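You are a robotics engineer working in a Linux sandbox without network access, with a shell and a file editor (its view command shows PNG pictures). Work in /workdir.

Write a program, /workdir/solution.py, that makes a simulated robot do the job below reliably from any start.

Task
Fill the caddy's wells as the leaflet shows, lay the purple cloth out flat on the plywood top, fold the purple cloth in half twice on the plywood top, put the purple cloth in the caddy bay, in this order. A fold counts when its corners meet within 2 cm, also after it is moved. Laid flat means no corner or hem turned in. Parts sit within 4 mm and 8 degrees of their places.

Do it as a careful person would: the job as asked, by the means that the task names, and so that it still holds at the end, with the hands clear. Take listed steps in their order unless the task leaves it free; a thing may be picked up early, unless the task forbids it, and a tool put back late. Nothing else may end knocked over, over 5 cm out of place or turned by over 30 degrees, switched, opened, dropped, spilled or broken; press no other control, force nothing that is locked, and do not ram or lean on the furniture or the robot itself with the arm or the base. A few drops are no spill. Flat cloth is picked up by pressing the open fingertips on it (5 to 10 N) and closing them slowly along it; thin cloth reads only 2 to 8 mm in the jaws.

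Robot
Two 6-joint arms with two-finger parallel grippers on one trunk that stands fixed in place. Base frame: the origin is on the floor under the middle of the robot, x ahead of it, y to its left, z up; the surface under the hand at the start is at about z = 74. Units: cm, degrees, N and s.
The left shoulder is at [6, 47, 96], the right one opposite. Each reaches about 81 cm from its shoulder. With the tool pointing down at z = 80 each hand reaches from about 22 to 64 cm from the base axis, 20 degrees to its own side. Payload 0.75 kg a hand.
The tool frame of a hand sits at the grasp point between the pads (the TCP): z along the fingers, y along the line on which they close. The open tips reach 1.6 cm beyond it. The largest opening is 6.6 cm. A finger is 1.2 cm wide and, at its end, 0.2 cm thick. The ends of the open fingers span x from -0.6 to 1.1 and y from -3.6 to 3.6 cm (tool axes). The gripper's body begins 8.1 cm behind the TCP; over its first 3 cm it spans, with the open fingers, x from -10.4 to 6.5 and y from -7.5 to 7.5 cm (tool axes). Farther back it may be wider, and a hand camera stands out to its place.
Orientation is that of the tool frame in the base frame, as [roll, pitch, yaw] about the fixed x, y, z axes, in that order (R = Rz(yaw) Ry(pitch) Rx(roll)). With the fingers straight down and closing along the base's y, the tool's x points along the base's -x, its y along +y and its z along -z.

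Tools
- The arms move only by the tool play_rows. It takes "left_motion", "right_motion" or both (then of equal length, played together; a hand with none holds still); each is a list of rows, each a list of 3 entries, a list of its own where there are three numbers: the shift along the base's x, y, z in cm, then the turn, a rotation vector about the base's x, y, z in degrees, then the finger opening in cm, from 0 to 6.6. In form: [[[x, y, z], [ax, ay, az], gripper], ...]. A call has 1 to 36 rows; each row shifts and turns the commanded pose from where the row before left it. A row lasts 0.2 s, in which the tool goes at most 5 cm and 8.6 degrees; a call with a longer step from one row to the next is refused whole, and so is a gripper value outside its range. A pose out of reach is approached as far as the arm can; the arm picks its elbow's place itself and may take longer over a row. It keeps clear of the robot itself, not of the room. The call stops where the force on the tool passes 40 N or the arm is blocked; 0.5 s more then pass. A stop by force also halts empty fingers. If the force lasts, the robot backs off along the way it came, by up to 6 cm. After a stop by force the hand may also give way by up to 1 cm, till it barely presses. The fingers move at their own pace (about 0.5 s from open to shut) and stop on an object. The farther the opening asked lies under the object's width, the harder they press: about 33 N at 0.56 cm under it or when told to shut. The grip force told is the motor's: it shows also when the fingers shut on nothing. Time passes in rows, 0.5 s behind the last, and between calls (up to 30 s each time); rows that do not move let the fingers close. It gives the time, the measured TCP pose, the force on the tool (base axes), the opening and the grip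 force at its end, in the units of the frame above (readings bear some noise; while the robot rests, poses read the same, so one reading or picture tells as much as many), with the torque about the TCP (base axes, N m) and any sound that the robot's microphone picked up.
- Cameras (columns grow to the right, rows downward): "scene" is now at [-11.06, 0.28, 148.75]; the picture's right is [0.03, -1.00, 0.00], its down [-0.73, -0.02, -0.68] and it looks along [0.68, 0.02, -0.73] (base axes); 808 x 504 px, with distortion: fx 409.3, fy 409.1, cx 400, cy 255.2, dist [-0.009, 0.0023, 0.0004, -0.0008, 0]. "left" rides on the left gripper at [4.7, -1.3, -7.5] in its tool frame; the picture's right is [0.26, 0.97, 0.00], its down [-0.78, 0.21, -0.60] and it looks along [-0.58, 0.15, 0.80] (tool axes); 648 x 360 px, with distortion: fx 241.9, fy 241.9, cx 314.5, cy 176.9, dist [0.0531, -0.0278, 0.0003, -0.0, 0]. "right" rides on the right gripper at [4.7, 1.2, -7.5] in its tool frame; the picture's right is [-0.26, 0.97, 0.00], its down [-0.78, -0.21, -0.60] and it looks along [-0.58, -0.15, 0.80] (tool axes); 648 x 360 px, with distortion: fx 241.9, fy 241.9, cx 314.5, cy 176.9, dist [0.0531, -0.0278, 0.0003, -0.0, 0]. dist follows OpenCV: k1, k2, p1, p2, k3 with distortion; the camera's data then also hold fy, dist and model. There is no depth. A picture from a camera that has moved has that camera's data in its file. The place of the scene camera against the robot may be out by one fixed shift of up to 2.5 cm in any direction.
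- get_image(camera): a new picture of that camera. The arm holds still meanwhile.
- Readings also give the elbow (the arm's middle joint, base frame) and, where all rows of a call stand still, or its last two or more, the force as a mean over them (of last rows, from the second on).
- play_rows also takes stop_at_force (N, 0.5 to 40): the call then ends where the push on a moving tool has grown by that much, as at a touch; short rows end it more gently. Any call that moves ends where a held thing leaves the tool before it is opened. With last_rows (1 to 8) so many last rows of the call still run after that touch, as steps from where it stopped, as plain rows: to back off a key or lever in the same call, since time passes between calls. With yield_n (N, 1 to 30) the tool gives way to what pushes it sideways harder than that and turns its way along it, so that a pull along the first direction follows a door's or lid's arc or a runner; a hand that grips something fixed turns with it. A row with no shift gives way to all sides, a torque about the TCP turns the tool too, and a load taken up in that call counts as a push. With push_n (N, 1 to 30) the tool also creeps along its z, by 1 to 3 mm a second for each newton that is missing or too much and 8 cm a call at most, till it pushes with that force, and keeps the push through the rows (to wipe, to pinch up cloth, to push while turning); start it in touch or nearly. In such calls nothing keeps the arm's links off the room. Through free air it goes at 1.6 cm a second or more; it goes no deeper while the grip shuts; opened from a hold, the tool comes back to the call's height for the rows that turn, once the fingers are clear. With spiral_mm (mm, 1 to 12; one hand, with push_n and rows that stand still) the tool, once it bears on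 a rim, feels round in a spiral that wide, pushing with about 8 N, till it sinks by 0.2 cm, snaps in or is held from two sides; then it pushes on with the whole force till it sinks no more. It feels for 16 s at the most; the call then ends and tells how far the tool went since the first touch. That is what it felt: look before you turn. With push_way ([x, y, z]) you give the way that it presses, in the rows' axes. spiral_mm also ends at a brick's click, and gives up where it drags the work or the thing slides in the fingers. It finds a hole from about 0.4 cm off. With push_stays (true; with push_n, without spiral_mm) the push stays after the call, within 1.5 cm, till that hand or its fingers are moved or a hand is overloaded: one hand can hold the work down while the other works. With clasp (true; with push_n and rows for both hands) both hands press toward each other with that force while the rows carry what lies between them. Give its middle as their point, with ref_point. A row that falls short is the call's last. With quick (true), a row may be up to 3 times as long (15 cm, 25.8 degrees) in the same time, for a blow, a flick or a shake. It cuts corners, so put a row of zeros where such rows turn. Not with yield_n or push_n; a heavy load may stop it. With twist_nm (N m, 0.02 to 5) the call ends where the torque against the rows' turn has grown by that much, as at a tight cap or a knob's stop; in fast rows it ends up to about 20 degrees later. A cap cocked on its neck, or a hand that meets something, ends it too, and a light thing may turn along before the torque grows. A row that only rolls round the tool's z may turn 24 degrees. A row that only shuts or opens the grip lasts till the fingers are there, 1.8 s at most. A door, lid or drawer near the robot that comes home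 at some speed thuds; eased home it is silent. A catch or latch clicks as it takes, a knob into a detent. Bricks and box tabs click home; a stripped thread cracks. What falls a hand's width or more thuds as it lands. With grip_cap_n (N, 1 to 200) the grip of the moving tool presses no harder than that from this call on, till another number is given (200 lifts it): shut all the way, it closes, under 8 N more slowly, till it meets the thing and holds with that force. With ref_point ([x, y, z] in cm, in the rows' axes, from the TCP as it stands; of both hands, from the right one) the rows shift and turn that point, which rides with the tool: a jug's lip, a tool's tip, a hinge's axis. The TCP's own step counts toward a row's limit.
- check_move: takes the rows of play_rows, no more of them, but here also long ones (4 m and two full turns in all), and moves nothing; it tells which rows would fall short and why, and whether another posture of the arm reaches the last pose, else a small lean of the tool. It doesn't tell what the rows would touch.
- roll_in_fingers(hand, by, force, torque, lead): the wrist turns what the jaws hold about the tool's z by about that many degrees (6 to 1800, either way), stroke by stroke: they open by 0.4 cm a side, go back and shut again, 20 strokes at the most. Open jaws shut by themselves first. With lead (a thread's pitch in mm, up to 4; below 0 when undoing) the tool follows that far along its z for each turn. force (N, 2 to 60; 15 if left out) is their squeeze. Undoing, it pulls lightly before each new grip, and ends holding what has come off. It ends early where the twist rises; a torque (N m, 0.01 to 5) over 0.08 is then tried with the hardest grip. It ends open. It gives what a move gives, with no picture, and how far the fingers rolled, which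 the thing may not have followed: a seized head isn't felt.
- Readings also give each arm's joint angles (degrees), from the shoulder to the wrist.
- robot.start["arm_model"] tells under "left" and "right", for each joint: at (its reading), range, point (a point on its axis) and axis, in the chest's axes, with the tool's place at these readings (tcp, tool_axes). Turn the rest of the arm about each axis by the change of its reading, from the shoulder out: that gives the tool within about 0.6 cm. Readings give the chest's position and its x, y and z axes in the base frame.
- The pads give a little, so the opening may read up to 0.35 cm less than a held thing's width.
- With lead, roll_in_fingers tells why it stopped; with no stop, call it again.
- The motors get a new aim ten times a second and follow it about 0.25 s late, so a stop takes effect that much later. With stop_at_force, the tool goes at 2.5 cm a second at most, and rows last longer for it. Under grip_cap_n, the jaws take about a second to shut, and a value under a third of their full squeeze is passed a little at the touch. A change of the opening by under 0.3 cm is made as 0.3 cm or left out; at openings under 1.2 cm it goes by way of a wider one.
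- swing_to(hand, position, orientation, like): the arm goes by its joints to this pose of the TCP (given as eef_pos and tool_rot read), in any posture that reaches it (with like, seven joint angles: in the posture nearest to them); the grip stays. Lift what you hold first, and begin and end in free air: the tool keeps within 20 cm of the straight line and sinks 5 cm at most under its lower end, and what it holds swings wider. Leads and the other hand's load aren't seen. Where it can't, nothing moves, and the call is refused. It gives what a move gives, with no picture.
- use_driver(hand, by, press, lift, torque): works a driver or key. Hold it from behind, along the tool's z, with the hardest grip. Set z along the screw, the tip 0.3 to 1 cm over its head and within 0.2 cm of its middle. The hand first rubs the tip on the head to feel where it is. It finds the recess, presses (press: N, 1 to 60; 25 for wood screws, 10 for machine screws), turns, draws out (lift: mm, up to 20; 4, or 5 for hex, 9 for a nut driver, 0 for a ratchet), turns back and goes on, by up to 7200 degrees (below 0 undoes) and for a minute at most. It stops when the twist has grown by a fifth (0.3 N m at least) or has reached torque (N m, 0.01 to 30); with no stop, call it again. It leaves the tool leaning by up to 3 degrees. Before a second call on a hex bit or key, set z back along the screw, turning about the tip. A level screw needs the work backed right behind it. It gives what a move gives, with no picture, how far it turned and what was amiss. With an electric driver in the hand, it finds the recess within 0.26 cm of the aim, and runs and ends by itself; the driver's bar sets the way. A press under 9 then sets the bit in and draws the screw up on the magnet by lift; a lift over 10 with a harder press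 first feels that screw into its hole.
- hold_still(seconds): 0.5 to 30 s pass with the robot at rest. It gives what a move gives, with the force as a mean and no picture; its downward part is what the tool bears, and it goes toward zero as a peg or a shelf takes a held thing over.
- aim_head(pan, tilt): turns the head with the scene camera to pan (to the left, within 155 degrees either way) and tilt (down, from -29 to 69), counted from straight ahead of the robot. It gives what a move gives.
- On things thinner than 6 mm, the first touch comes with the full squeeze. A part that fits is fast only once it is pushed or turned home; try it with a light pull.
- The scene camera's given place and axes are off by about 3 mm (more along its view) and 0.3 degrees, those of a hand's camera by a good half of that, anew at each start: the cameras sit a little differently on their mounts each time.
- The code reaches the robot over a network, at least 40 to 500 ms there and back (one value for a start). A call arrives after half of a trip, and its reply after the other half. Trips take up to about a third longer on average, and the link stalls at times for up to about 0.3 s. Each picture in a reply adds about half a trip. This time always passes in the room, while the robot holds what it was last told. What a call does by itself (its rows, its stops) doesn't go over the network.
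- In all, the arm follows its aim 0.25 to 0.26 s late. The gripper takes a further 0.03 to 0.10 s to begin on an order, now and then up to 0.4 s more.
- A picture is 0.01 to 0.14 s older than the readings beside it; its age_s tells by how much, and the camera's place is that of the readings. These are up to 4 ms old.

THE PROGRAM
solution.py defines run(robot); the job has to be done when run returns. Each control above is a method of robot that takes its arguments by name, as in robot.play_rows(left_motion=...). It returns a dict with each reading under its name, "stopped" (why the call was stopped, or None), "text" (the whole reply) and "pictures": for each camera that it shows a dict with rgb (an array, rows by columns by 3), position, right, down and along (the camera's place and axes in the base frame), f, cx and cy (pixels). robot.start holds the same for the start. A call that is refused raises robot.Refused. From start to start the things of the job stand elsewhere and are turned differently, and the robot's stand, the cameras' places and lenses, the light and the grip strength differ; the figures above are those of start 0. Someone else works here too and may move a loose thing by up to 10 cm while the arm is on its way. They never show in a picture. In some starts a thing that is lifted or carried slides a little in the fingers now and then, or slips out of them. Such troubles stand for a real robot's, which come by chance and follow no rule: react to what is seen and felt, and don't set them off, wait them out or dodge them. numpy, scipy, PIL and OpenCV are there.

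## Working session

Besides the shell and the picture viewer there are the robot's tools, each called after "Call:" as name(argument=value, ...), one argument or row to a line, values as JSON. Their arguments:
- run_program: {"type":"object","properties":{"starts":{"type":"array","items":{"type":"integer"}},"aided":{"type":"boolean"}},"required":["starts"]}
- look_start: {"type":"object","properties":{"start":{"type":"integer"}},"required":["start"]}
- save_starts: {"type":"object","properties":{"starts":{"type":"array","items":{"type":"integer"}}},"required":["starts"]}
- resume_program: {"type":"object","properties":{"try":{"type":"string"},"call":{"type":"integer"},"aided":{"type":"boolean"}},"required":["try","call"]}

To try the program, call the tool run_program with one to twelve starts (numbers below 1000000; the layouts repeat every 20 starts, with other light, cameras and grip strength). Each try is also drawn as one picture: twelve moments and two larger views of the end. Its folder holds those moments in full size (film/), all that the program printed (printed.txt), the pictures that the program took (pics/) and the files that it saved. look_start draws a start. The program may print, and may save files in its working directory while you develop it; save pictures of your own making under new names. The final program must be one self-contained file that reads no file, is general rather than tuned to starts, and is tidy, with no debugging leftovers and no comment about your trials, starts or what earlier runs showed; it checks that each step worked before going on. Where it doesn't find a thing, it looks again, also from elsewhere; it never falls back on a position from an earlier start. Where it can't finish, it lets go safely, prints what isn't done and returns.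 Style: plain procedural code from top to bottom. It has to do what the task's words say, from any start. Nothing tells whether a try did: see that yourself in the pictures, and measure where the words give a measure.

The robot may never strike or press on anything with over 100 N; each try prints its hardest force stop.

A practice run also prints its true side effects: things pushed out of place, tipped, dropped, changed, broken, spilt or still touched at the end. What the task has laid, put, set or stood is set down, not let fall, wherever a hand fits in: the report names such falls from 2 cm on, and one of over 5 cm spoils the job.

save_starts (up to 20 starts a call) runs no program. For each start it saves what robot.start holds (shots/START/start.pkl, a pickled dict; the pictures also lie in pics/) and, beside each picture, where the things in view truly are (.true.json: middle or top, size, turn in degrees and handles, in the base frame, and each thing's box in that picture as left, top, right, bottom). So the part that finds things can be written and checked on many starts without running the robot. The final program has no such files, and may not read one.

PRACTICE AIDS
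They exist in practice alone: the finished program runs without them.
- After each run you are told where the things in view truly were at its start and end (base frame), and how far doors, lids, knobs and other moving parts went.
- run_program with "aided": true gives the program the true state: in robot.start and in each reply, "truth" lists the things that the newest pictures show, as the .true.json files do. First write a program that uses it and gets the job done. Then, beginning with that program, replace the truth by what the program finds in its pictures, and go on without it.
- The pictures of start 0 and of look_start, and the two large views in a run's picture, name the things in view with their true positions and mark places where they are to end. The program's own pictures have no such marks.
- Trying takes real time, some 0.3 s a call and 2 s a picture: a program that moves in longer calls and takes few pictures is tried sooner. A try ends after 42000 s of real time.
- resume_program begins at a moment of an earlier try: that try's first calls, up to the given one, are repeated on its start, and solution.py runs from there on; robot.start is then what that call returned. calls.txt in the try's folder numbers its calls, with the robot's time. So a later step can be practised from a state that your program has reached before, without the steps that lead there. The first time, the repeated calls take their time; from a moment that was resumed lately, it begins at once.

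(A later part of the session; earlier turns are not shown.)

Call:
resume_program(
  try="019_start1",
  call=164,
  aided=true,
)

```text
start 1: the program ran to its end; ended at 360 s after 39 calls; force stops 0; side effects: none; picture: runs/020_start1/film.png
truly, at the start (base frame, cm): wax tin middle [49.6, -29.5, 76.4], turned -86.0 degrees; pocket lube can middle [69.6, -33.7, 79.6], turned -148.0 degrees; tyre sealant bottle middle [36.4, -26.4, 78.6], turned -109.0 degrees; chrome polish bottle middle [53.6, -41.4, 78.9], turned -84.0 degrees; visor spray bottle middle [41.5, -46.8, 79.0], turned -127.0 degrees; touch-up paint bottle middle [40.9, -34.1, 77.4], turned -115.0 degrees; spare bulb case middle [65.3, -26.2, 76.9], turned -170.0 degrees; purple cloth middle [45.6, 29.3, 76.3], its own corners [[40.9, 27.5, 74.1], [48.2, 20.4, 74.1], [40.1, 25.0, 78.2], [50.5, 41.7, 74.3]], 21% lying open; plywood top top [66.0, 0.0, 74.0], turned -90.0 degrees; caddy bay top [44.6, -10.0, 74.4], turned -90.0 degrees
truly, at the end (base frame, cm): wax tin middle [49.6, -29.5, 76.4], turned -86.0 degrees; pocket lube can middle [69.6, -33.7, 79.6], turned -148.0 degrees; tyre sealant bottle middle [36.4, -26.4, 78.6], turned -109.0 degrees; chrome polish bottle middle [53.6, -41.4, 78.9], turned -84.0 degrees; visor spray bottle middle [41.5, -46.8, 79.0], turned -127.0 degrees; touch-up paint bottle middle [40.9, -34.1, 77.4], turned -115.0 degrees; spare bulb case middle [65.3, -26.2, 76.9], turned -170.0 degrees; purple cloth middle [44.7, -11.7, 75.4], its own corners [[49.9, -3.9, 74.5], [50.1, -3.9, 74.7], [49.8, -3.0, 74.6], [51.5, -7.0, 74.5]], 24% lying open; plywood top top [66.0, 0.0, 74.0], turned -90.0 degrees; caddy bay top [44.6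, -10.0, 74.4], turned -90.0 degrees
```

```bash
cd /workdir && cat runs/020_start1/log.txt | sed 's/array//g; s/  */ /g' | cut -c1-230 && python3 fv.py 020_start1 6 1:
```

```text
[2 283 545] level pinch left [36.83, 18.11] 1.6 (6.77755561343065, 0)
[3 286 551] off [([0. , 0.3, 0.3])]
[4 288 560] pressed [(([ 0.1, -0. , 0.1]), ([-10.4, 9.7, 28.1]))]
[6 296 662] GATHER 1.1 [[-0.1, 1.4], [0.4, -1.9], [0.3, -2.1], [0.0, 2.0]] [(0.77, ([-2.3, 3.4, 23.4]), ([ 0.5, -0.3, 0.1]))]
[7 298 686] travel [[37]] 0.28 6.58 None
[9 298 691] PEEK tent L [36.4, 18.5, 78.2] 0.28 R [30.4, -24.6, 101.1] 6.58 [[45.4, 7.9, 74.1], [43.6, 30.3, 74.1], [42.7, 31.3, 74.1], [45.7, 9.9, 74.9]]
[10 302 726] travel [[47, 52, 45]] 0.28 6.58 None
[12 302 731] PEEK hang L [41.8, 27.7, 85.7] 0.28 R [30.4, -24.6, 101.1] 6.58 [[48.7, 27.7, 74.1], [48.3, 28.0, 74.1], [48.9, 29.6, 74.1], [49.2, 24.4, 74.5]]
[13 306 771] travel [[33, 14, 6, 5]] 0.32 6.58 None
[15 306 777] PEEK laid L [44.5, 3.9, 75.0] 0.32 R [30.4, -24.6, 101.2] 6.58 [[49.3, 17.9, 74.1], [49.2, 18.1, 74.3], [49.3, 18.5, 74.5], [50.3, 15.4, 74.1]]
[17 315 843] travel [[6, 3, 8]] 2.48 6.58 None
[19 319 850] SEE before bay open 0.27 area 0.26 top 76.7 [[49.3, 18.0, 74.1], [49.3, 18.3, 74.3], [49.4, 18.7, 74.4], [50.3, 15.4, 74.1]] sides [2.8, 0.4, 0.4, 3.4]
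[19 319 850] GAPS fold2 [2.8, 0.4, 0.4, 3.4, 0.8, 3.1] [[49.3, 18.0, 74.1], [49.3, 18.3, 74.3], [49.4, 18.7, 74.4], [50.3, 15.4, 74.1]]
[22 325 867] level pinch right [44.13, 4.44] 13.7 (90.0, 24)
[24 330 875] off [([-0.3, -0.3, -0.2])]
[25 332 897] pressed [(([0.4, 0.5, 0.3]), ([ -9.6, -12. , 14.9]))]
[27 341 1020] GATHER 1.5 [[0.0, -0.6], [0.1, -0.6], [0.0, -0.4], [0.0, -0.4]] [(0.77, ([ 5.7, 5.7, 12.5]), ([0.6, 0.7, 0.3]))]
[28 344 1063] travel [[8, 8, 17]] 6.61 0.63 None
[30 344 1069] PEEK over L [27.4, 57.9, 104.2] 6.61 R [44.3, -7.4, 79.7] 0.63 [[49.9, 4.6, 76.4], [50.2, 4.6, 76.6], [49.9, 5.6, 76.3], [51.0, 2.0, 76.9]]
[31 346 1109] travel [[26, 24]] 6.61 0.63 None
[33 346 1115] PEEK in L [27.4, 57.9, 104.2] 6.61 R [44.6, -15.9, 76.5] 0.63 [[49.6, -3.3, 74.5], [49.8, -3.2, 74.6], [49.5, -2.2, 74.7], [51.2, -6.4, 74.5]]
[35 356 1179] travel [[34]] 6.61 3.53 None
[37 356 1182] PEEK left L [27.4, 57.9, 104.2] 6.61 R [44.2, -16.3, 85.1] 6.61 [[49.6, -3.1, 74.5], [49.8, -3.1, 74.7], [49.5, -2.2, 74.6], [51.2, -6.2, 74.5]]
[39 360 1190] PEEK end L [27.4, 57.9, 104.2] 6.61 R [27.6, -61.3, 104.9] 6.61 [[49.6, -3.1, 74.5], [49.8, -3.1, 74.7], [49.5, -2.2, 74.6], [51.2, -6.2, 74.5]]
[39 360 1190] GAPS bay [3.5, 1.0, 0.3, 4.3, 0.9, 3.4] [[49.6, -3.1, 74.5], [49.8, -3.1, 74.7], [49.5, -2.2, 74.6], [51.2, -6.2, 74.5]]
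```

View /workdir/tmp/a.png

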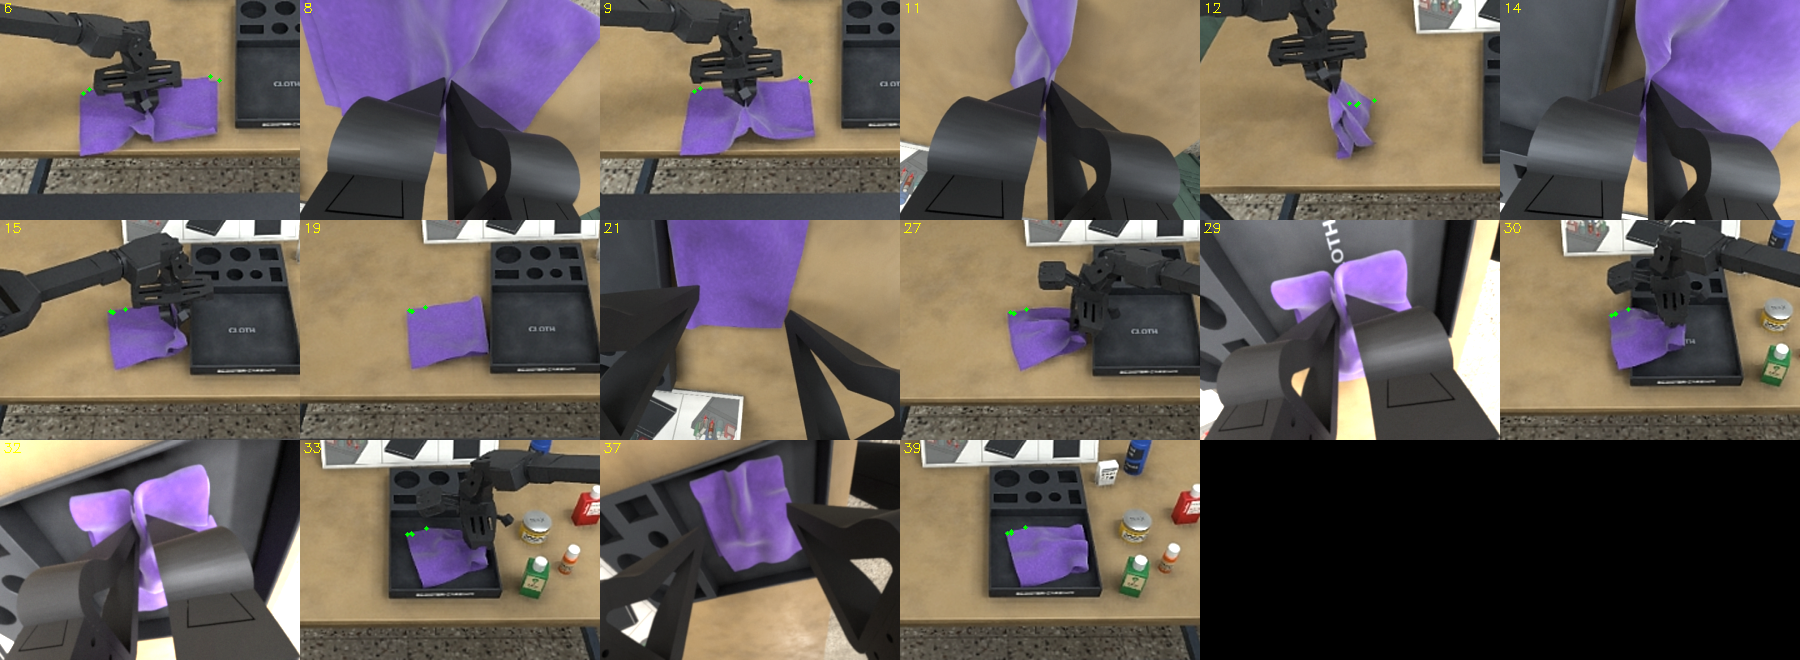

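```bash
cd /workdir
sed -n '132,313p' exp_c5.py; cat tv.py
```

```text
def hang_lay(job, tip, reverse):
    tip = closer_tip(job, tip)
    rot, az = pinch_rot(job, tip['xy'] + direction(tip['inward']) * 3, tip['inward'])
    xy = pinch(job, lambda g: tip['xy'] + direction(tip['inward']) * (g / 2 + 0.5), rot, (4.2, 5.4, 6.6))
    if xy is None: return None
    bay = bay_of(job)
    mid = np.array([np.clip(bay[0] + 9, 46, 53), bay[1] + (44 if job['top'] else 59)])
    way = 0
    az2 = wrap((0 if reverse else 180) + az - tip['inward'])
    if abs(az2) > 90:
        way = 180; az2 = wrap(az2 + 180)
    end = mid + direction(way) * 17.5
    start = end - direction(way) * 41
    if job['shake']:
        at = np.array([45, mid[1] - 8])
        carry(job, [held(job, xy, 16, az), held(job, at, 40, az2)], step=4.2, rest=2)
        scene_look(job); note('hang', true_corners(job).round(0))
        up = np.array([-3, 0, 11.0]); z = np.zeros(3)
        play(job, H, [(d, z, 0) for d in (up, z, -up, z, up, z, -up, z, z, z)], quick=True)
        scene_look(job); note('shaken', true_corners(job).round(0))
    low = 4 if reverse else 1
    poses = [held(job, xy, 16, az)] * (not job['shake']) + [held(job, start, 39, az2), held(job, end - direction(way) * 3, low + 2, az2), held(job, end, low, az2)]
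    note('lay', way, reverse, end, az, az2, [round(joint_margin(joints_at(job, H, *p))) for p in poses])
    ok = carry(job, poses, step=4.2)
    let_go(job, way)
    return (end, way) if ok else None


def leading_point(job, o, start, way, mode):
    rel = turned(o - start, -way)
    lead = np.argmax(rel[:, 0] - 1.0 * np.abs(rel[:, 1]))
    tips = [k for k in tips_of(o, 3.5, 112) if np.linalg.norm(k['xy'] - o[lead]) < 5 and abs(wrap(k['inward'] - way - 180)) < 50]
    return tips[0] if tips else {'xy': o[lead], 'inward': way + 180, 'angle': 180}


def drag(job, o, tip, way, need, mode):
    way = max((way + d for d in (0, 6, -6, 12, -12, 20, -20, 30, -30)), key=lambda w: room(job, o, tip['xy'] + direction(tip['inward']) * 3, w, need) - 0.25 * abs(w - way))
    if tip['angle'] < 180:
        tip = closer_tip(job, tip)
    else:
        tip = dict(tip, xy=closer_edge(job, tip['xy'], tip['inward'], pinch_rot(job, tip['xy'], way)[0]))
    inward = direction(tip['inward'])
    if mode == 'pinch':
        rot, az = pinch_rot(job, tip['xy'] + inward * 3.5, tip['inward'] + 90)
        xy = pinch(job, lambda g: tip['xy'] + inward * (g / 2 + (1.2 if tip['angle'] < 180 else 0.6)), rot, (5.2, 6.6))
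        if xy is None: return
        length = room(job, o, xy, way, need)
        note('drag', mode, xy, 'way', way, 'need', need, 'room', length, 'tip', tip['angle'])
        end = xy + direction(way) * length
        carry(job, [held(job, xy + direction(way) * min(3, length), 1.5, az), held(job, end, 1.2, az)], step=2.5, rest=1)
        let_go(job, way)
    else:
        opening = 0 if mode == 'shut' else 3.0
        xy = tip['xy'] + inward * (3.2 if tip['angle'] < 180 else 2.2)
        rot, az = pinch_rot(job, xy, way)
        length = room(job, o, xy, way, need)
        note('drag', mode, xy, 'way', way, 'need', need, 'room', length, 'tip', tip['angle'])
        end = xy + direction(way) * length
        a, b = held(job, xy, 0.3, az), held(job, end, 0.3, az)
        move(job, H, [(a[0] + 4 * UP, a[1]), a], grip=opening, step=2.5)
        t0 = job['time']
        move(job, H, [a, a, b], step=2.2, rest=1, push_n=job['force'], push_way=[0, 0, -1])
        note('slid', tool_pose(job, H)[0] - b[0], job['time'] - t0)
        pos, rot = tool_pose(job, H)
        move(job, H, [(pos + 10 * UP, rot)])


def flip(job, corner):
    n = unit(corner['goal'] - corner['near']); d = corner['depth']; way = heading(n)
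    at = corner['near'] - n * max(d - 5, d / 2)
    rot, az = pinch_rot(job, at, way + 90)
    hand_outline(job, at, rot)
    note('flip', at, corner['goal'], d, true_corners(job).round(0))
    xy = pinch(job, lambda g: at, rot, (4.6, 6.0))
    if xy is None: return
    goal = corner['goal'] - n * 1.0
    span = np.linalg.norm(goal - xy)
    carry(job, [held(job, xy + (goal - xy) * 0.25, 0.35 * span, az), held(job, xy + (goal - xy) * 0.7, 0.4 * span, az), held(job, goal, 4.5, az)], step=2.5, rest=1)
    let_go(job, way)


def square_of(o):
    middle, yaw, support = fit_square(o)
    gap = np.linalg.norm(o[::2, None] - o[None, ::2], axis=2)
    i, j = np.unravel_index(np.argmax(gap), gap.shape)
    if support < 42:
        middle, yaw = (o[2 * i] + o[2 * j]) / 2, heading(o[2 * i] - o[2 * j]) + 45
    corners = []
    tips = tips_of(o, 3.5, 108)
    for goal in box_corners(middle, yaw, (CLOTH_SIDE, CLOTH_SIDE)):
        near = o[np.argmin(np.linalg.norm(o - goal, axis=1))]
        own = [k for k in tips if np.linalg.norm(k['xy'] - near) < 2.5 and abs(wrap(k['inward'] - heading(middle - goal))) < 35]
        depth = np.linalg.norm(goal - near) * (cv2.pointPolygonTest(o.astype(np.float32), tuple(goal.tolist()), False) < 0)
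        corners.append({'goal': goal, 'near': near, 'depth': depth, 'tip': own[0] if own else None})
    note('square', 'support', support, 'long', gap.max(), [(round(c['depth'], 1), c['tip'] is not None) for c in corners])
    return middle, yaw, corners


def fold(job, middle, ways, length, mode):
    T = job['table']
    options = []
    for way in ways:
        edge = middle - direction(way) * length / 2
        far = middle + direction(way) * length / 2
        for az in (way + 90, way - 90):
            for t in (0, 10, -10, 20, -20):
                options.append((pose_cost(job, edge, tool_rot(az, t)) + pose_cost(job, far, tool_rot(az, t)) + abs(t), way, az, t))
    cost, way, az, t = min(options)
    u = direction(way)
    edge = closer_edge(job, middle - u * length / 2, way, tool_rot(az, t))
    outer = (0.5, -0.6)[mode]
    note('fold mode', mode, 'way', way, 'cost', cost, az, t, edge, 'high', job['high'])
    xy = pinch(job, lambda g: edge + u * (g / 2 + outer), tool_rot(az, t), (5.0, 6.6))
    if xy is None: return
    h = job['high']
    poses = [held(job, edge + u * s, z, az) for s, z in ((6, 0.55 * h), (11, h), (18, h), (length - 5, 0.7 * h), (length - 1.5, 2.5))]
    carry(job, poses[:3], step=2); scene_look(job); note('halfway', true_corners(job).round(1))
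    carry(job, poses[3:], step=2, rest=1); scene_look(job); note('before release', true_corners(job).round(1))
    let_go(job, way)
    return way


def run(robot):
    robot = _Spy(robot)
    job = new_job(robot)
    code = int(round(robot.truth['purple cloth']['centre'][0] * 10 + robot.truth['purple cloth']['centre'][1] * 10))
    mode, job['top'], job['shake'], job['force'], job['high'] = VARIANTS.get(code, ('open', False, True, 5, 9))
    note('variant', code, VARIANTS.get(code))
    move_together(job, {h: [(PARK[h], tool_rot(0))] for h in HANDS}, step=4.8, turn=8)
    find_caddy(job)
    bay = np.array(robot.truth['caddy bay']['top'])
    job['shift'] = job['caddy']['pos'] - (bay + [6.4, 0, -0.4])
    calibrate(job, H, 92)
    o = see(job, 'start')
    last = None; lays = 0; flat = False; flips = 0
    for action in range(9):
        share = area_of(o) / CLOTH_SIDE ** 2
        middle, yaw, corners = square_of(o)
        flaps = [c for c in corners if c['tip'] is None and c['depth'] > 2]
        if robot.truth['purple cloth']['lies_open'] > 0.955 and not flaps:
            flat = True; break
        if share < 0.36 or lays < 2:
            anchor = middle_of(o) + [-3, -3] if last is None else last[0]
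            tip = max(tips_of(o), key=lambda k: np.linalg.norm(k['xy'] - anchor) - k['angle'] / 30)
            last = hang_lay(job, tip, job['top'] and lays > 0)
            lays += last is not None
        elif flaps and job['top'] and flips < 4:
            flip(job, max(flaps, key=lambda c: c['depth'])); flips += 1
        elif flaps:
            plans = []
            for c in flaps:
                way = heading(c['near'] - c['goal']); need = 2 * c['depth'] + 11
                tip = leading_point(job, o, c['near'], way, mode)
                have = max(room(job, o, tip['xy'] + direction(tip['inward']) * 3, way + d, need) - 0.25 * abs(d) for d in (0, 12, -12, 25, -25))
                plans.append((have / need + c['depth'] / 40, have, need, way, tip))
            _, have, need, way, tip = max(plans, key=lambda p: p[0])
            if have < 0.45 * need:
                way += 180
                drag(job, o, leading_point(job, o, middle_of(o), way, mode), way, need - have, mode)
            else:
                drag(job, o, tip, way, need, mode)
        else:
            c = max([c for c in corners if c['tip']], key=lambda c: c['depth'] + room(job, o, c['tip']['xy'] + direction(c['tip']['inward']) * 3, c['tip']['inward'] + 180, 8) / 3)
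            drag(job, o, c['tip'], c['tip']['inward'] + 180, c['depth'] + 6, mode)
        o = see(job, action)
        if o is None: return
    else:
        flat = robot.truth['purple cloth']['lies_open'] > 0.9
    if flat:
        middle, yaw, _ = fit_square(o)
        note('flat sides', np.ptp(turned(o, -yaw), axis=0))
        way = fold(job, middle, [yaw + 90 * k for k in range(4)], CLOTH_SIDE, code % 2)
        o = see(job, 'fold1')
        if way is not None:
            rel = turned(o, -way); m = turned((rel.max(0) + rel.min(0)) / 2, way)
            hand_outline(job, m + direction(way) * 6, pinch_rot(job, m, way)[0])
            fold(job, m, [way + 90, way - 90], CLOTH_SIDE, 1)
            o = see(job, 'fold2')
            hand_outline(job, middle_of(o), pinch_rot(job, middle_of(o), way)[0])


VARIANTS = {735: ('open', 0, 1, 5, 9), 749: ('shut', 0, 1, 5, 6), 825: ('pinch', 0, 1, 5, 9), 658: ('open', 1, 1, 5, 6), 787: ('open', 0, 0, 8, 9), 702: ('shut', 0, 1, 3, 9), 534: ('pinch', 0, 1, 5, 6), 588: ('shut', 1, 1, 5, 9), 800: ('open', 0, 1, 3, 6), 698: ('pinch', 0, 0, 5, 9), 778: ('pinch', 1, 0, 5, 9), 827: ('shut', 0, 0, 8, 6)}
# tv.py cols size dirs : top views of the scene pictures taken with the hand open and away; red = cloth contact path that follows
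from dev0 import *
cols,size=int(sys.argv[1]),int(sys.argv[2]);out=[]
for d in sys.argv[3:]:
    sl='0:'
    if ':' in d: d,sl=d.split(':',1)
    R=recs('runs/'+d,False);A=[];last=R[0]['reply']
    for i,r in enumerate(R):
        if 'left_eef_pos' in r['reply']: last=r['reply']
        if r['name']=='get_image' and 'scene' in r['reply']['pictures'] and (last['left_eef_pos'][1]>54 and last['left_eef_pos'][0]<36 or 'all' in sl): A.append((i,r))
    P=eval('P[%s]'%sl.replace('all',''),dict(P=A[1:]))
    bay=[t for t in R[0]['reply']['truth'] if t['name']=='caddy bay'][0]['top']
    for i,r in P:
        cam=camera_of(getrgb(r['reply']['pictures']['scene']));t=cloth_of(r)
        x0,y0,W=22,bay[1]+8,66;cell=W/size;H=int(size*.86)
        im=top_view(cam,cam['rgb'],(x0,x0+H*cell-cell/2),(y0,y0+W-cell/2),74.5,cell)[0][::-1,::-1].copy()
        im=np.clip(im*(150/max(np.percentile(im.mean(2),70),1)),0,255).astype(np.uint8)
        px=lambda p:(int(size-1-(p[1]-y0)/cell),int(H-1-(p[0]-x0)/cell))
        if t:
            for j,p in enumerate(t['own_corners']): cv2.putText(im,str(j),(px(p)[0]-3,px(p)[1]+3),0,.35,(0,255,0) if p[2]<74.25 else (255,255,255),1)
        nxt=[k for k,_ in A if k>i]
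        path=[q['reply']['left_eef_pos'] for q in R[i:(nxt[0] if nxt else len(R))] if q['reply'].get('left_opening',9)<1.5 and q['reply']['left_eef_pos'][2]<84 or q['reply'].get('left_eef_pos',[0,0,99])[2]<77]
        if path:
            cv2.circle(im,px(path[0]),3,(255,0,0),1);cv2.polylines(im,[np.array([px(p) for p in path])],False,(255,0,0),1)
        cv2.putText(im,'%s c%d %s'%(d.split('start')[1],i,t['lies_open'] if t else ''),(3,12),0,0.42,(255,255,0),1);out.append(im)
    while len(out)%cols: out.append(out[0]*0)
grid(out,cols)
```

```bash
cd /workdir && ls -d runs/010*; for d in runs/010_start*; do echo $d $(grep SEE $d/log.txt | awk '{printf "%s:%s ", $5, $7}'); done; python3 tv.py 12 150 010_start0 010_start1 010_start2 010_start3 010_start4 010_start5 010_start6 010_start7 010_start8 010_start9 010_start10 010_start11 2>&1 | tail -3
```

```text
runs/010_start0
runs/010_start1
runs/010_start10
runs/010_start11
runs/010_start2
runs/010_start3
runs/010_start4
runs/010_start5
runs/010_start6
runs/010_start7
runs/010_start8
runs/010_start9
runs/010_start0 start:0.29 0:0.42 1:0.41 2:0.43 3:0.53 4:0.61 5:0.78 6:0.79 7:0.82 8:0.79
runs/010_start1 start:0.21 0:0.44 1:0.53 2:0.67 3:0.83 4:0.78 5:1.0 fold1:0.45 fold2:0.27
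runs/010_start10 start:0.29 0:0.39 1:0.4 2:0.22 3:0.29 4:0.32 5:0.46 6:0.4 7:0.45 8:0.52
runs/010_start11 start:0.2 0:0.4 1:0.47 2:0.7 3:0.96 4:0.96 5:0.96 6:0.96 7:0.98 8:0.97 fold1:0.46 fold2:0.26
runs/010_start2 start:0.23 0:0.48 1:0.46 2:0.73 3:0.82 4:0.89 5:0.85 6:0.87 7:0.87 8:0.84
runs/010_start3 start:0.2 0:0.31 1:0.39 2:0.41 3:0.41 4:0.71 5:0.79 6:0.78 7:0.79 8:0.83
runs/010_start4 start:0.22 0:0.31 1:0.4 2:0.52 3:0.58 4:0.76 5:0.76 6:0.86 7:0.96 fold1:0.42 fold2:0.2
runs/010_start5 start:0.21 0:0.33 1:0.36 2:0.46 3:0.55 4:0.87 5:0.86 6:0.86 7:0.86 8:0.87
runs/010_start6 start:0.21 0:0.37 1:0.49 2:0.51 3:0.6 4:0.65 5:0.75 6:0.86 7:0.94 8:0.89
runs/010_start7 start:0.2 0:0.43 1:0.37 2:0.2 3:0.21 4:0.39 5:0.24 6:0.27 7:0.47 8:0.63
runs/010_start8 start:0.21 0:0.41 1:0.45 2:0.49 3:0.5 4:0.56 5:0.62 6:0.62 7:0.69 8:0.71
runs/010_start9 start:0.21 0:0.55 1:0.51 2:0.59 3:0.63 4:0.65 5:0.66 6:0.72 7:0.7 8:0.77
```

View /workdir/tmp/a.png

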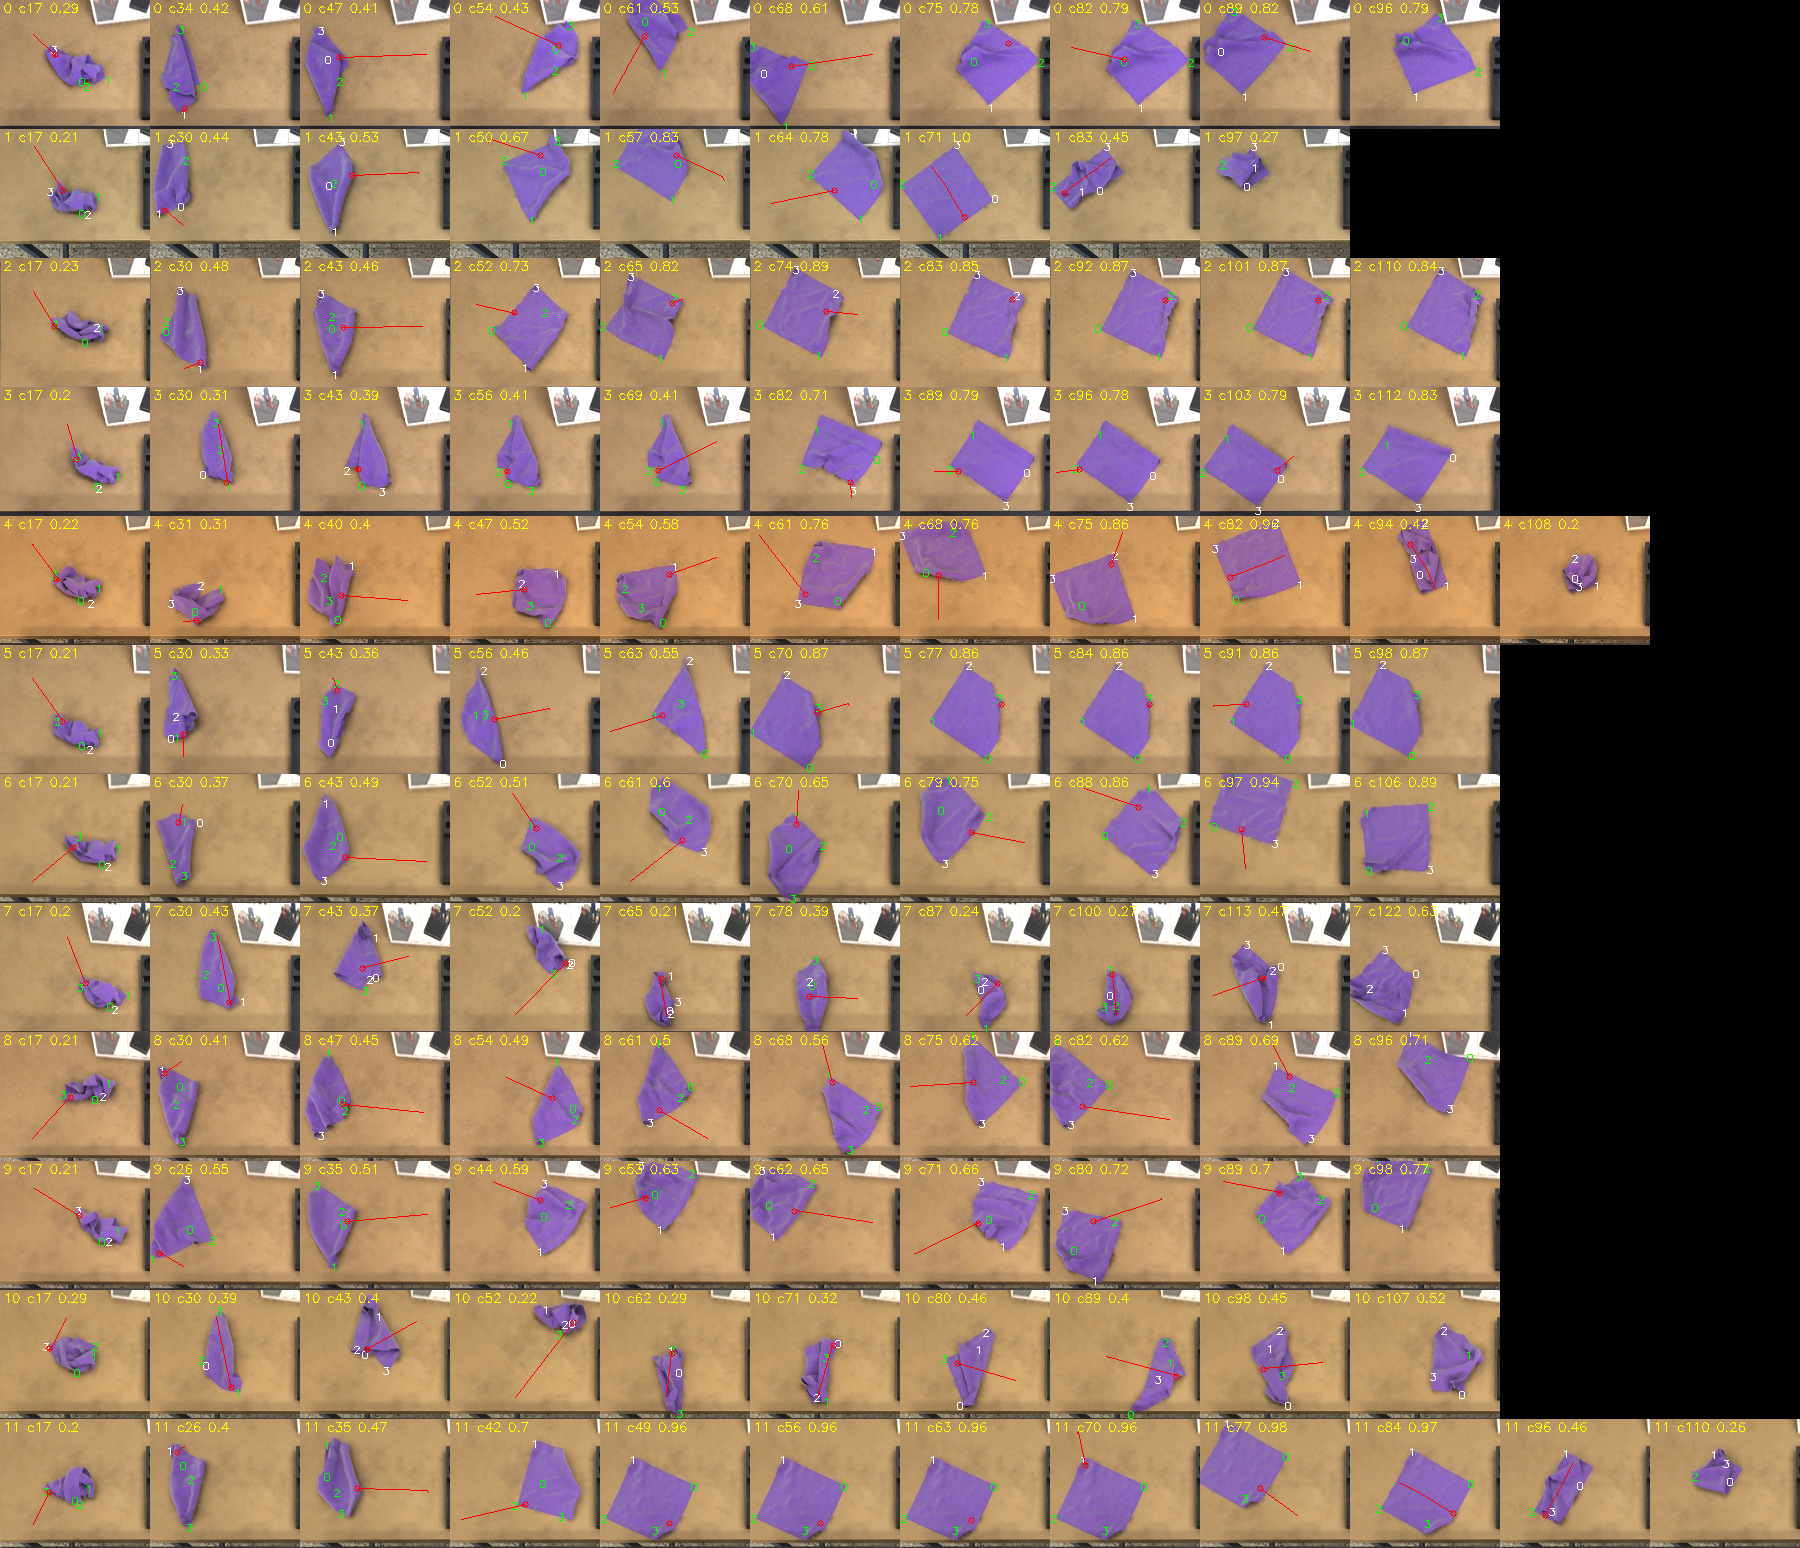

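```bash
cd /workdir && cat src/caddy.py src/items.py; cat dev0.py runlib.py lib0.py
```

```text
# ------------------------------------------------- the caddy and its wells

CADDY_HALF, CADDY_HEIGHT, BAY_END, BAY_FLOOR, WALL = (16.6, 10.4), 3.0, 3.4, 0.4, 0.6
WELLS = {"tin": ((12.81, 6.42), (5.78,)), "blue": ((13.21, -0.81), (4.67,)), "green": ((13.2, -7.23), (3.97, 4.0)),
         "red": ((6.61, 6.81), (2.8, 5.22)), "teal": ((6.81, 0.79), (3.58,)), "orange": ((6.81, -3.83), (2.68,)),
         "white": ((6.81, -8.14), (4.39, 2.41))}


def line_edges(a, b, normal, step):
    count = max(2, int(np.linalg.norm(np.subtract(b, a)) / step))
    share = (np.arange(count)[:, None] + 0.5) / count
    points = np.array(a, float) + share * np.subtract(b, a)
    return np.hstack([points, np.tile(unit(np.subtract(b, a)), (count, 1)), np.tile(normal, (count, 1))])


def rim_edges(middle, size, z, step):
    """Points round a circle or a rectangle: place, tangent and outward normal in each row."""
    if len(size) == 1:
        turn = np.linspace(0, 2 * np.pi, max(12, int(np.pi * size[0] / step)), endpoint=False)
        out = np.stack([np.cos(turn), np.sin(turn), 0 * turn], 1)
        return np.hstack([at_height(middle, z) + out * size[0] / 2, np.cross(UP, out), out])
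    sides = []
    for out in np.array([[1.0, 0, 0], [0, 1, 0], [-1, 0, 0], [0, -1, 0]]):
        along = np.cross(UP, out)
        half = np.array([size[0], size[1], 0]) / 2
        mid = at_height(middle, z) + out * half
        sides.append(line_edges(mid - along * (half - 0.15), mid + along * (half - 0.15), out, step))
    return np.vstack(sides)


def caddy_edges(caddy, eye, step=0.45):
    """The caddy's edges as seen from eye, with normals that point to the brighter side."""
    turn = rot_z(caddy["yaw"])
    local_eye = turn.T @ (eye - caddy["pos"])
    parts = [rim_edges(middle, size, CADDY_HEIGHT, step) for middle, size in WELLS.values()]
    top = rim_edges((0, 0), 2 * np.array(CADDY_HALF), CADDY_HEIGHT, 1.6 * step)
    facing = np.sum((local_eye - top[:, :3]) * top[:, 6:9], 1) > 0
    foot = top[facing] - [0, 0, CADDY_HEIGHT, 0, 0, 0, 0, 0, 0]
    brow = top[facing & (top[:, 0] > BAY_END)] * [1, 1, 1, 1, 1, 1, -1, -1, -1]
    inner = CADDY_HALF[1] - WALL - 0.3
    parts += [top[~facing], foot, brow,
              line_edges((BAY_END, -inner, CADDY_HEIGHT), (BAY_END, inner, CADDY_HEIGHT), (1, 0, 0), step)]
    edges = np.vstack(parts).reshape(-1, 3, 3) @ turn.T
    edges[:, 0] += caddy["pos"]
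    firmness = np.ones(len(edges))
    start = sum(len(part) for part in parts[:-3])
    firmness[start:start + len(foot)] = 0.15
    return edges.reshape(-1, 9), firmness


def grey_of(cam):
    return cv2.GaussianBlur(cam["rgb"].astype(np.float32).mean(2), (0, 0), 0.6)


def edge_field(cam, blur):
    """Brightness gradients, flattened so that weak and strong edges count alike."""
    level = cv2.GaussianBlur(np.log(grey_of(cam) + 8), (0, 0), blur)
    field = np.dstack([cv2.Sobel(level, cv2.CV_32F, 1, 0), cv2.Sobel(level, cv2.CV_32F, 0, 1)]) * (blur / 8)
    field /= np.linalg.norm(field, axis=2, keepdims=True) + 0.05
    if "hidden" in cam:
        field[cam["hidden"] > 0] = 0
    field[[0, -1]] = 0
    field[:, [0, -1]] = 0
    return field


def coarse_turn(cam, caddy, span):
    """The camera turned, by up to span degrees, to where the caddy's edges match best."""
    edges, _ = caddy_edges(caddy, cam["pos"], 0.9)
    _, normals = edge_pixels(cam, edges)
    field = edge_field(cam, 2.2)
    local = (edges[:, :3] - cam["pos"]) @ cam["axes"].T
    near = local[:, 2] > 0.45 * np.linalg.norm(local, axis=1)
    grid = np.arange(-span, span + 0.01, 0.75)
    turns = np.array([(a, b, c) for a in grid for b in grid for c in (-2.5, 0, 2.5)])
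    turned = np.einsum("kij,nj->kni", Rotation.from_rotvec(turns, degrees=True).as_matrix(), local[near])
    pixels = project(dict(cam, pos=np.zeros(3), axes=np.eye(3)), turned)
    score = np.sum(sample(field, pixels) * normals[near], (1, 2)) * (1 - 0.1 * np.sum(turns ** 2, 1) / span ** 2)
    return dict(cam, axes=rot_vec(turns[np.argmax(score)]) @ cam["axes"])


def shifted_caddy(caddy, change):
    return {"pos": caddy["pos"] + [change[0], change[1], 0], "yaw": caddy["yaw"] + change[2]}


def caddy_point(caddy, x, y, z=0.0):
    return caddy["pos"] + rot_z(caddy["yaw"]) @ np.array([x, y, z], float)


def fit_caddy(cam, caddy, spread, reaches=(7, 5, 3, 2, 2), start=None):
    """Lay the caddy's model on the picture by moving the camera (6 values) and the caddy (3), within spread.

    Gives the camera, the caddy, the camera's information matrix, how many edge points agree, and their share."""
    grey = grey_of(cam)
    prior = np.diag(1 / np.asarray(spread, float) ** 2)
    change = np.zeros(9)
    if start is not None:
        change[:6] = np.r_[start["pos"] - cam["pos"], vec_rot(start["axes"].T @ cam["axes"])]
    for reach in reaches:
        now, placed = moved(cam, change[:6]), shifted_caddy(caddy, change[6:])
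        edges, firmness = caddy_edges(placed, now["pos"])
        pixels, normals = edge_pixels(now, edges)
        use = visible(cam, pixels) & ((edges[:, :3] - now["pos"]) @ now["axes"][2] > 3)
        if use.sum() < 20:
            return cam, caddy, np.zeros((6, 6)), 0, 0.0
        steps, values = profiles(grey, pixels[use], normals[use], reach)
        offset, height = best_peak(steps, values[:, 4:] - values[:, :-4])
        contrast = height / (values.min(1) + 10)
        weights = firmness[use] * np.clip((contrast - 0.04) / 0.15, 0, 1)
        local = (edges[use, :3] - placed["pos"]) @ rot_z(placed["yaw"])

        def pixels_of(c):
            trial = shifted_caddy(caddy, c[6:])
            return project(moved(cam, c[:6]), trial["pos"] + local @ rot_z(trial["yaw"]).T)

        change, gained, miss = solve_edges(pixels_of, change, pixels[use] + normals[use] * offset[:, None],
                                           normals[use], weights, prior, np.zeros(9), 0.45 * reach)
    agree = (np.abs(miss) < 0.8) & (contrast > 0.06)
    return (moved(cam, change[:6]), shifted_caddy(caddy, change[6:]), gained[:6, :6],
            int(agree.sum()), float(agree.mean()))


def top_view(cam, image, x_range, y_range, z, cell):
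    """The image resampled on a level plane: rows run along x, columns along y."""
    xs, ys = np.arange(*x_range, cell), np.arange(*y_range, cell)
    grid = np.stack(np.meshgrid(xs, ys, [z], indexing="ij"), -1)[:, :, 0]
    pixels = project(cam, grid).astype(np.float32)
    return cv2.remap(image, pixels, None, cv2.INTER_LINEAR, borderMode=cv2.BORDER_REPLICATE), grid, pixels


def search_caddy(cam, table_z):
    """Rough place of the caddy: a dark slab with bright sides, then its edges."""
    cell = 0.5
    grey, grid, _ = top_view(cam, grey_of(cam), (5, 100), (-70, 60), table_z + CADDY_HEIGHT, cell)
    dark = np.clip(2.4 - 3 * grey / np.median(grey[grid[..., 0] > 25]), -1, 1).astype(np.float32)
    u, v = np.meshgrid(np.arange(-20, 20.1, cell), np.arange(-20, 20.1, cell), indexing="ij")
    best = (-np.inf,)
    for yaw in range(-40, 41, 5):
        x, y = np.tensordot(rot_z(-yaw)[:2, :2], np.stack([u, v]), 1)
        beyond = np.maximum(np.abs(x) - CADDY_HALF[0], np.abs(y) - CADDY_HALF[1])
        slab = (x > -6) * ((beyond < 0) * 0.5 - ((beyond > 0.5) & (beyond < 3)))
        score = cv2.matchTemplate(dark, slab.astype(np.float32), cv2.TM_CCORR)
        i, j = np.unravel_index(np.argmax(score), score.shape)
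        best = max(best, (score[i, j], yaw, i + len(u) // 2, j + len(u) // 2))
    rough = {"pos": at_height(grid[best[2], best[3]], table_z), "yaw": float(best[1])}
    field = edge_field(cam, 1.3)
    steps = np.arange(-2.4, 2.41, 0.3)
    shifts = np.array([(a, b, 0) for a in steps for b in steps])
    best = (-np.inf,)
    for turn in np.arange(-6, 6.1, 2):
        edges, _ = caddy_edges(shifted_caddy(rough, (0, 0, turn)), cam["pos"], 0.9)
        _, normals = edge_pixels(cam, edges)
        score = np.sum(sample(field, project(cam, edges[:, :3] + shifts[:, None])) * normals, (1, 2))
        best = max(best, (score.max(), *shifts[np.argmax(score), :2], turn))
    return shifted_caddy(rough, best[1:])


# --------------------------------------------------------------- the parts

# Each part is a stack of pieces: (diameter or two side lengths, foot, top, radius of the edges).
PARTS = {"tin": [((5.6,), 0.0, 3.75, 0.17), ((5.62,), 3.75, 4.8, 0.05)],
         "blue": [((4.48,), 0.0, 9.2, 0.2), ((4.18,), 9.2, 11.2, 0.14)],
         "green": [((3.8, 3.8), 0.0, 7.25, 0.4), ((2.1,), 7.25, 9.2, 0.08)],
         "red": [((2.6, 5.0), 0.0, 7.82, 0.38), ((2.1,), 7.82, 9.8, 0.1)],
         "teal": [((3.39,), 0.0, 8.0, 0.22), ((2.1,), 8.0, 10.0, 0.12)],
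         "orange": [((2.48,), 0.0, 4.8, 0.2), ((2.1,), 4.8, 6.8, 0.08)],
         "white": [((4.2, 2.2), 0.0, 5.8, 0.33)]}


def piece_distance(piece, local):
    """Signed distance from points, in the part's own axes, to one piece of it."""
    size, foot, top, _ = piece
    rise = np.abs(local[..., 2] - (foot + top) / 2) - (top - foot) / 2
    if len(size) == 1:
        gaps = np.stack([np.hypot(local[..., 0], local[..., 1]) - size[0] / 2, rise], -1)
    else:
        gaps = np.stack([np.abs(local[..., 0]) - size[0] / 2, np.abs(local[..., 1]) - size[1] / 2, rise], -1)
    return np.linalg.norm(np.maximum(gaps, 0), axis=-1) + np.minimum(gaps.max(-1), 0)


def piece_corners(piece):
    size, foot, top, _ = piece
    if len(size) == 1:
        ring = [direction(turn) * size[0] / 2 for turn in range(0, 360, 20)]
    else:
        ring = [(a * size[0] / 2, b * size[1] / 2) for a in (-1, 1) for b in (-1, 1)]
    return np.array([at_height(point, z) for point in ring for z in (foot, top)])


def piece_outline(piece, eye, step):
    """The outline of one piece as seen from eye, in the part's own axes, with outward normals."""
    size, foot, top, radius = piece
    core = np.array(size) - 2 * radius
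    low, high = foot + radius, top - radius
    found = []
    for z, way in ((low, -1), (high, 1)):
        rim = rim_edges((0, 0), core, z, step)
        side_seen = np.sum((eye - rim[:, :3]) * rim[:, 6:9], 1) > 0
        rim[:, 8] = way
        found.append(rim[side_seen != (way * (eye[2] - z) > 0)])
    if len(size) == 1:
        spread = math.degrees(math.acos(min(1.0, core[0] / 2 / max(math.hypot(eye[0], eye[1]), 1e-6))))
        posts = [direction(heading(eye) + side * spread) * core[0] / 2 for side in (-1, 1) if spread > 0]
    else:
        posts = [np.array([a, b]) * core / 2 for a in (-1, 1) for b in (-1, 1)
                 if (a * eye[0] > core[0] / 2) != (b * eye[1] > core[1] / 2)]
    found += [line_edges(at_height(post, low), at_height(post, high), at_height(unit(post), 0), step) for post in posts]
    edges = np.vstack(found)
    normal = np.cross(edges[:, 3:6], eye - edges[:, :3])
    normal *= (np.sign(np.sum(normal * edges[:, 6:9], 1)) / np.linalg.norm(normal, axis=1))[:, None]
    return np.hstack([edges[:, :3] + radius * normal, edges[:, 3:6], normal])


def part_outline(name, pos, rot, eye, step=0.25):
    """The visible outlines of a part's pieces, in the base frame."""
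    eye = rot.T @ (eye - pos)
    pieces = PARTS[name]
    found = []
    for piece in pieces:
        edges = piece_outline(piece, eye, step)
        way = eye - edges[:, :3]
        way /= np.linalg.norm(way, axis=1, keepdims=True)
        sight = edges[:, None, :3] + way[:, None] * np.arange(0.1, 9, 0.3)[:, None]
        for other in pieces:
            if other is not piece:
                keep = piece_distance(other, sight).min(1) > -0.02
                edges, sight = edges[keep], sight[keep]
        found.append(edges)
    edges = np.vstack(found).reshape(-1, 3, 3) @ rot.T
    edges[:, 0] += pos
    return edges.reshape(-1, 9)


def blot_part(mask, cam, name, pos, rot, grow=0):
    for piece in PARTS[name]:
        blot(mask, cam, pos + piece_corners(piece) @ rot.T, grow)


def fit_part(cam, name, pos, rot, spread, reaches=(6, 4, 2.5, 2), pivot=0.0, start=None):
    """Lay a part's outline on the picture by a shift and a turn about its axis' point at height pivot.

    Gives its pose, the number of outline points that agree and their share."""
    colours = cv2.GaussianBlur(cam["rgb"].astype(np.float32), (0, 0), 0.6)
    prior = np.diag(1 / np.asarray(spread, float) ** 2)

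    def placed(c):
        turned = rot_vec(c[3:]) @ rot
        return pos + c[:3] + (rot - turned)[:, 2] * pivot, turned

    change = np.zeros(6) if start is None else np.array(start, float)
    for reach in reaches:
        now_pos, now_rot = placed(change)
        edges = part_outline(name, now_pos, now_rot, cam["pos"])
        pixels, normals = edge_pixels(cam, edges)
        use = visible(cam, pixels)
        if use.sum() < 12:
            return pos, rot, 0, 0.0
        steps, values = profiles(colours, pixels[use], normals[use], reach)
        offset, height = best_peak(steps, np.linalg.norm(values[:, 4:] - values[:, :-4], axis=2))
        contrast = height / (np.linalg.norm(values, axis=2).mean(1) + 20)
        weights = np.clip((contrast - 0.04) / 0.15, 0, 1) * 0.5
        local = (edges[use, :3] - now_pos) @ now_rot

        def pixels_of(c):
            trial_pos, trial_rot = placed(c)
            return project(cam, trial_pos + local @ trial_rot.T)

        change, _, miss = solve_edges(pixels_of, change, pixels[use] + normals[use] * offset[:, None],
                                      normals[use], weights, prior, np.zeros(6), 0.5 * reach)
    agree = (np.abs(miss) < 1.0) & (contrast > 0.08)
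    fit_part.last = (edges[use], pixels[use] + normals[use] * offset[:, None], normals[use], weights, miss)  # DEV
    return *placed(change), int(agree.sum()), float(agree.mean())
import time,types,sys,lib0,pickle
from runlib import *
for _f in open('/workdir/src/ORDER').read().split(): exec(compile(open(f'/workdir/src/{_f}.py').read(),_f+'.py','exec'))
np.set_printoptions(precision=2,suppress=True,linewidth=200)
def note(*a): pass
def grid(ims,cols,f='tmp/a.png'):
    H=max(i.shape[0] for i in ims);W=max(i.shape[1] for i in ims)
    ims=[np.pad(i,((0,H-i.shape[0]),(0,W-i.shape[1]),(0,0))) for i in ims]
    while len(ims)%cols: ims.append(ims[0]*0)
    cv2.imwrite(f,np.vstack([np.hstack(ims[k:k+cols]) for k in range(0,len(ims),cols)])[:,:,::-1])
def cloth_tile(cam,t,label,size=260,half=24,shift=0):
    o=outline_of(cam,74.3)
    if o is None: return np.zeros((size,size,3),np.uint8)
    c=(o.max(0)+o.min(0))/2;cell=2*half/size
    im=top_view(cam,cam['rgb'],(c[0]-half,c[0]+half-cell/2),(c[1]-half,c[1]+half-cell/2),74.3,cell)[0][::-1,::-1].copy()
    im=np.clip(im*(150/max(np.percentile(im.mean(2),80),1)),0,255).astype(np.uint8)
    px=lambda p:tuple(int(round(v)) for v in (size-1-(p[1]-c[1]+half)/cell,size-1-(p[0]-c[0]+half)/cell))
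    for p in o[::4]: cv2.circle(im,px(p),0,(255,255,255),-1)
    for k in tips_of(o):
        cv2.line(im,px(k['xy']),px(k['xy']+direction(k['inward'])*2),(255,0,0),1);cv2.putText(im,'%d'%k['angle'],px(k['xy']-direction(k['inward'])*2+[-.5,1.5]),0,.33,(0,0,0),1)
    if t:
        for j,p in enumerate(np.array(t['own_corners'])+shift): cv2.circle(im,px(p),3,(0,255,0),1)
    cv2.putText(im,'%s %.2f/%s'%(label,area_of(o)/784,t['lies_open'] if t else ''),(3,12),0,.42,(255,255,0),1)
    return im
def cloth_of(r):
    t=[t for t in r['reply'].get('truth',[]) if t['name']=='purple cloth'];return t[0] if t else None
def square_tile(cam,t,label,size=260,half=26):
    o=outline_of(cam,74.3)
    im=cloth_tile(cam,t,label,size,half)
    if o is None: return im
    c=(o.max(0)+o.min(0))/2;cell=2*half/size
    px=lambda p:tuple(int(round(v)) for v in (size-1-(p[1]-c[1]+half)/cell,size-1-(p[0]-c[0]+half)/cell))
    m,yaw,sc=fit_square(o)
    cv2.polylines(im,[np.array([px(p) for p in box_corners(m,yaw,(28,28))])],True,(0,255,255),1)
    G=gaps_of(o,m,yaw)
    cv2.putText(im,'%.0f %s'%(sc,[round(g['depth'],1) for g in G[:4]]),(3,size-5),0,.42,(0,0,0),1)
    return im
import pickle,glob,cv2,numpy as np,os
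def recs(d,imgs=True):
    out=[]
    with open(d+'/rec.pkl','rb') as f:
        while True:
            try: out.append(pickle.load(f))
            except Exception: break
    for cam in ('scene','left','right'):
        files=sorted(glob.glob(f'{d}/pics/*_{cam}.png'),key=lambda s:int(os.path.basename(s).split('_')[0]))
        rs=[r for r in out if cam in r['reply']['pictures']]
        if len(files)>len(rs): files=files[-len(rs):] if rs else []
        for r,f in zip(rs,files):
            r['reply']['pictures'][cam]['file']=f
            if imgs: r['reply']['pictures'][cam]['rgb']=cv2.imread(f)[:,:,::-1].copy()
    return out
def getrgb(p):
    if 'rgb' not in p: p['rgb']=cv2.imread(p['file'])[:,:,::-1].copy()
    return p
import json,pickle,numpy as np,cv2
def load(i):
    s=pickle.load(open(f'/workdir/shots/{i}/start.pkl','rb'))
    T={}
    for c in ('left','right','scene'):
        d=json.load(open(f'/workdir/shots/{i}/pics/000_{c}.true.json'))
        for t in d['things']: T[t['name']]=t
    return s,T
def proj(p,P):
    P=np.atleast_2d(np.asarray(P,float))-np.asarray(p['position'])
    x=P@np.asarray(p['right']);y=P@np.asarray(p['down']);z=P@np.asarray(p['along'])
    x=x/z;y=y/z;k1,k2,p1,p2,k3=p['dist'];r2=x*x+y*y
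    g=1+k1*r2+k2*r2*r2+k3*r2**3
    xd=x*g+2*p1*x*y+p2*(r2+2*x*x);yd=y*g+p1*(r2+2*y*y)+2*p2*x*y
    return np.stack([p['f']*xd+p['cx'],p['fy']*yd+p['cy']],-1)
def ortho(p,x0,x1,y0,y1,z,res):
    xs=np.arange(x1,x0,-res);ys=np.arange(y1,y0,-res)
    X,Y=np.meshgrid(xs,ys,indexing='ij')
    uv=proj(p,np.stack([X.ravel(),Y.ravel(),np.full(X.size,z)],-1)).astype(np.float32)
    return cv2.remap(p['rgb'],uv[:,0].reshape(X.shape),uv[:,1].reshape(X.shape),cv2.INTER_CUBIC)
```

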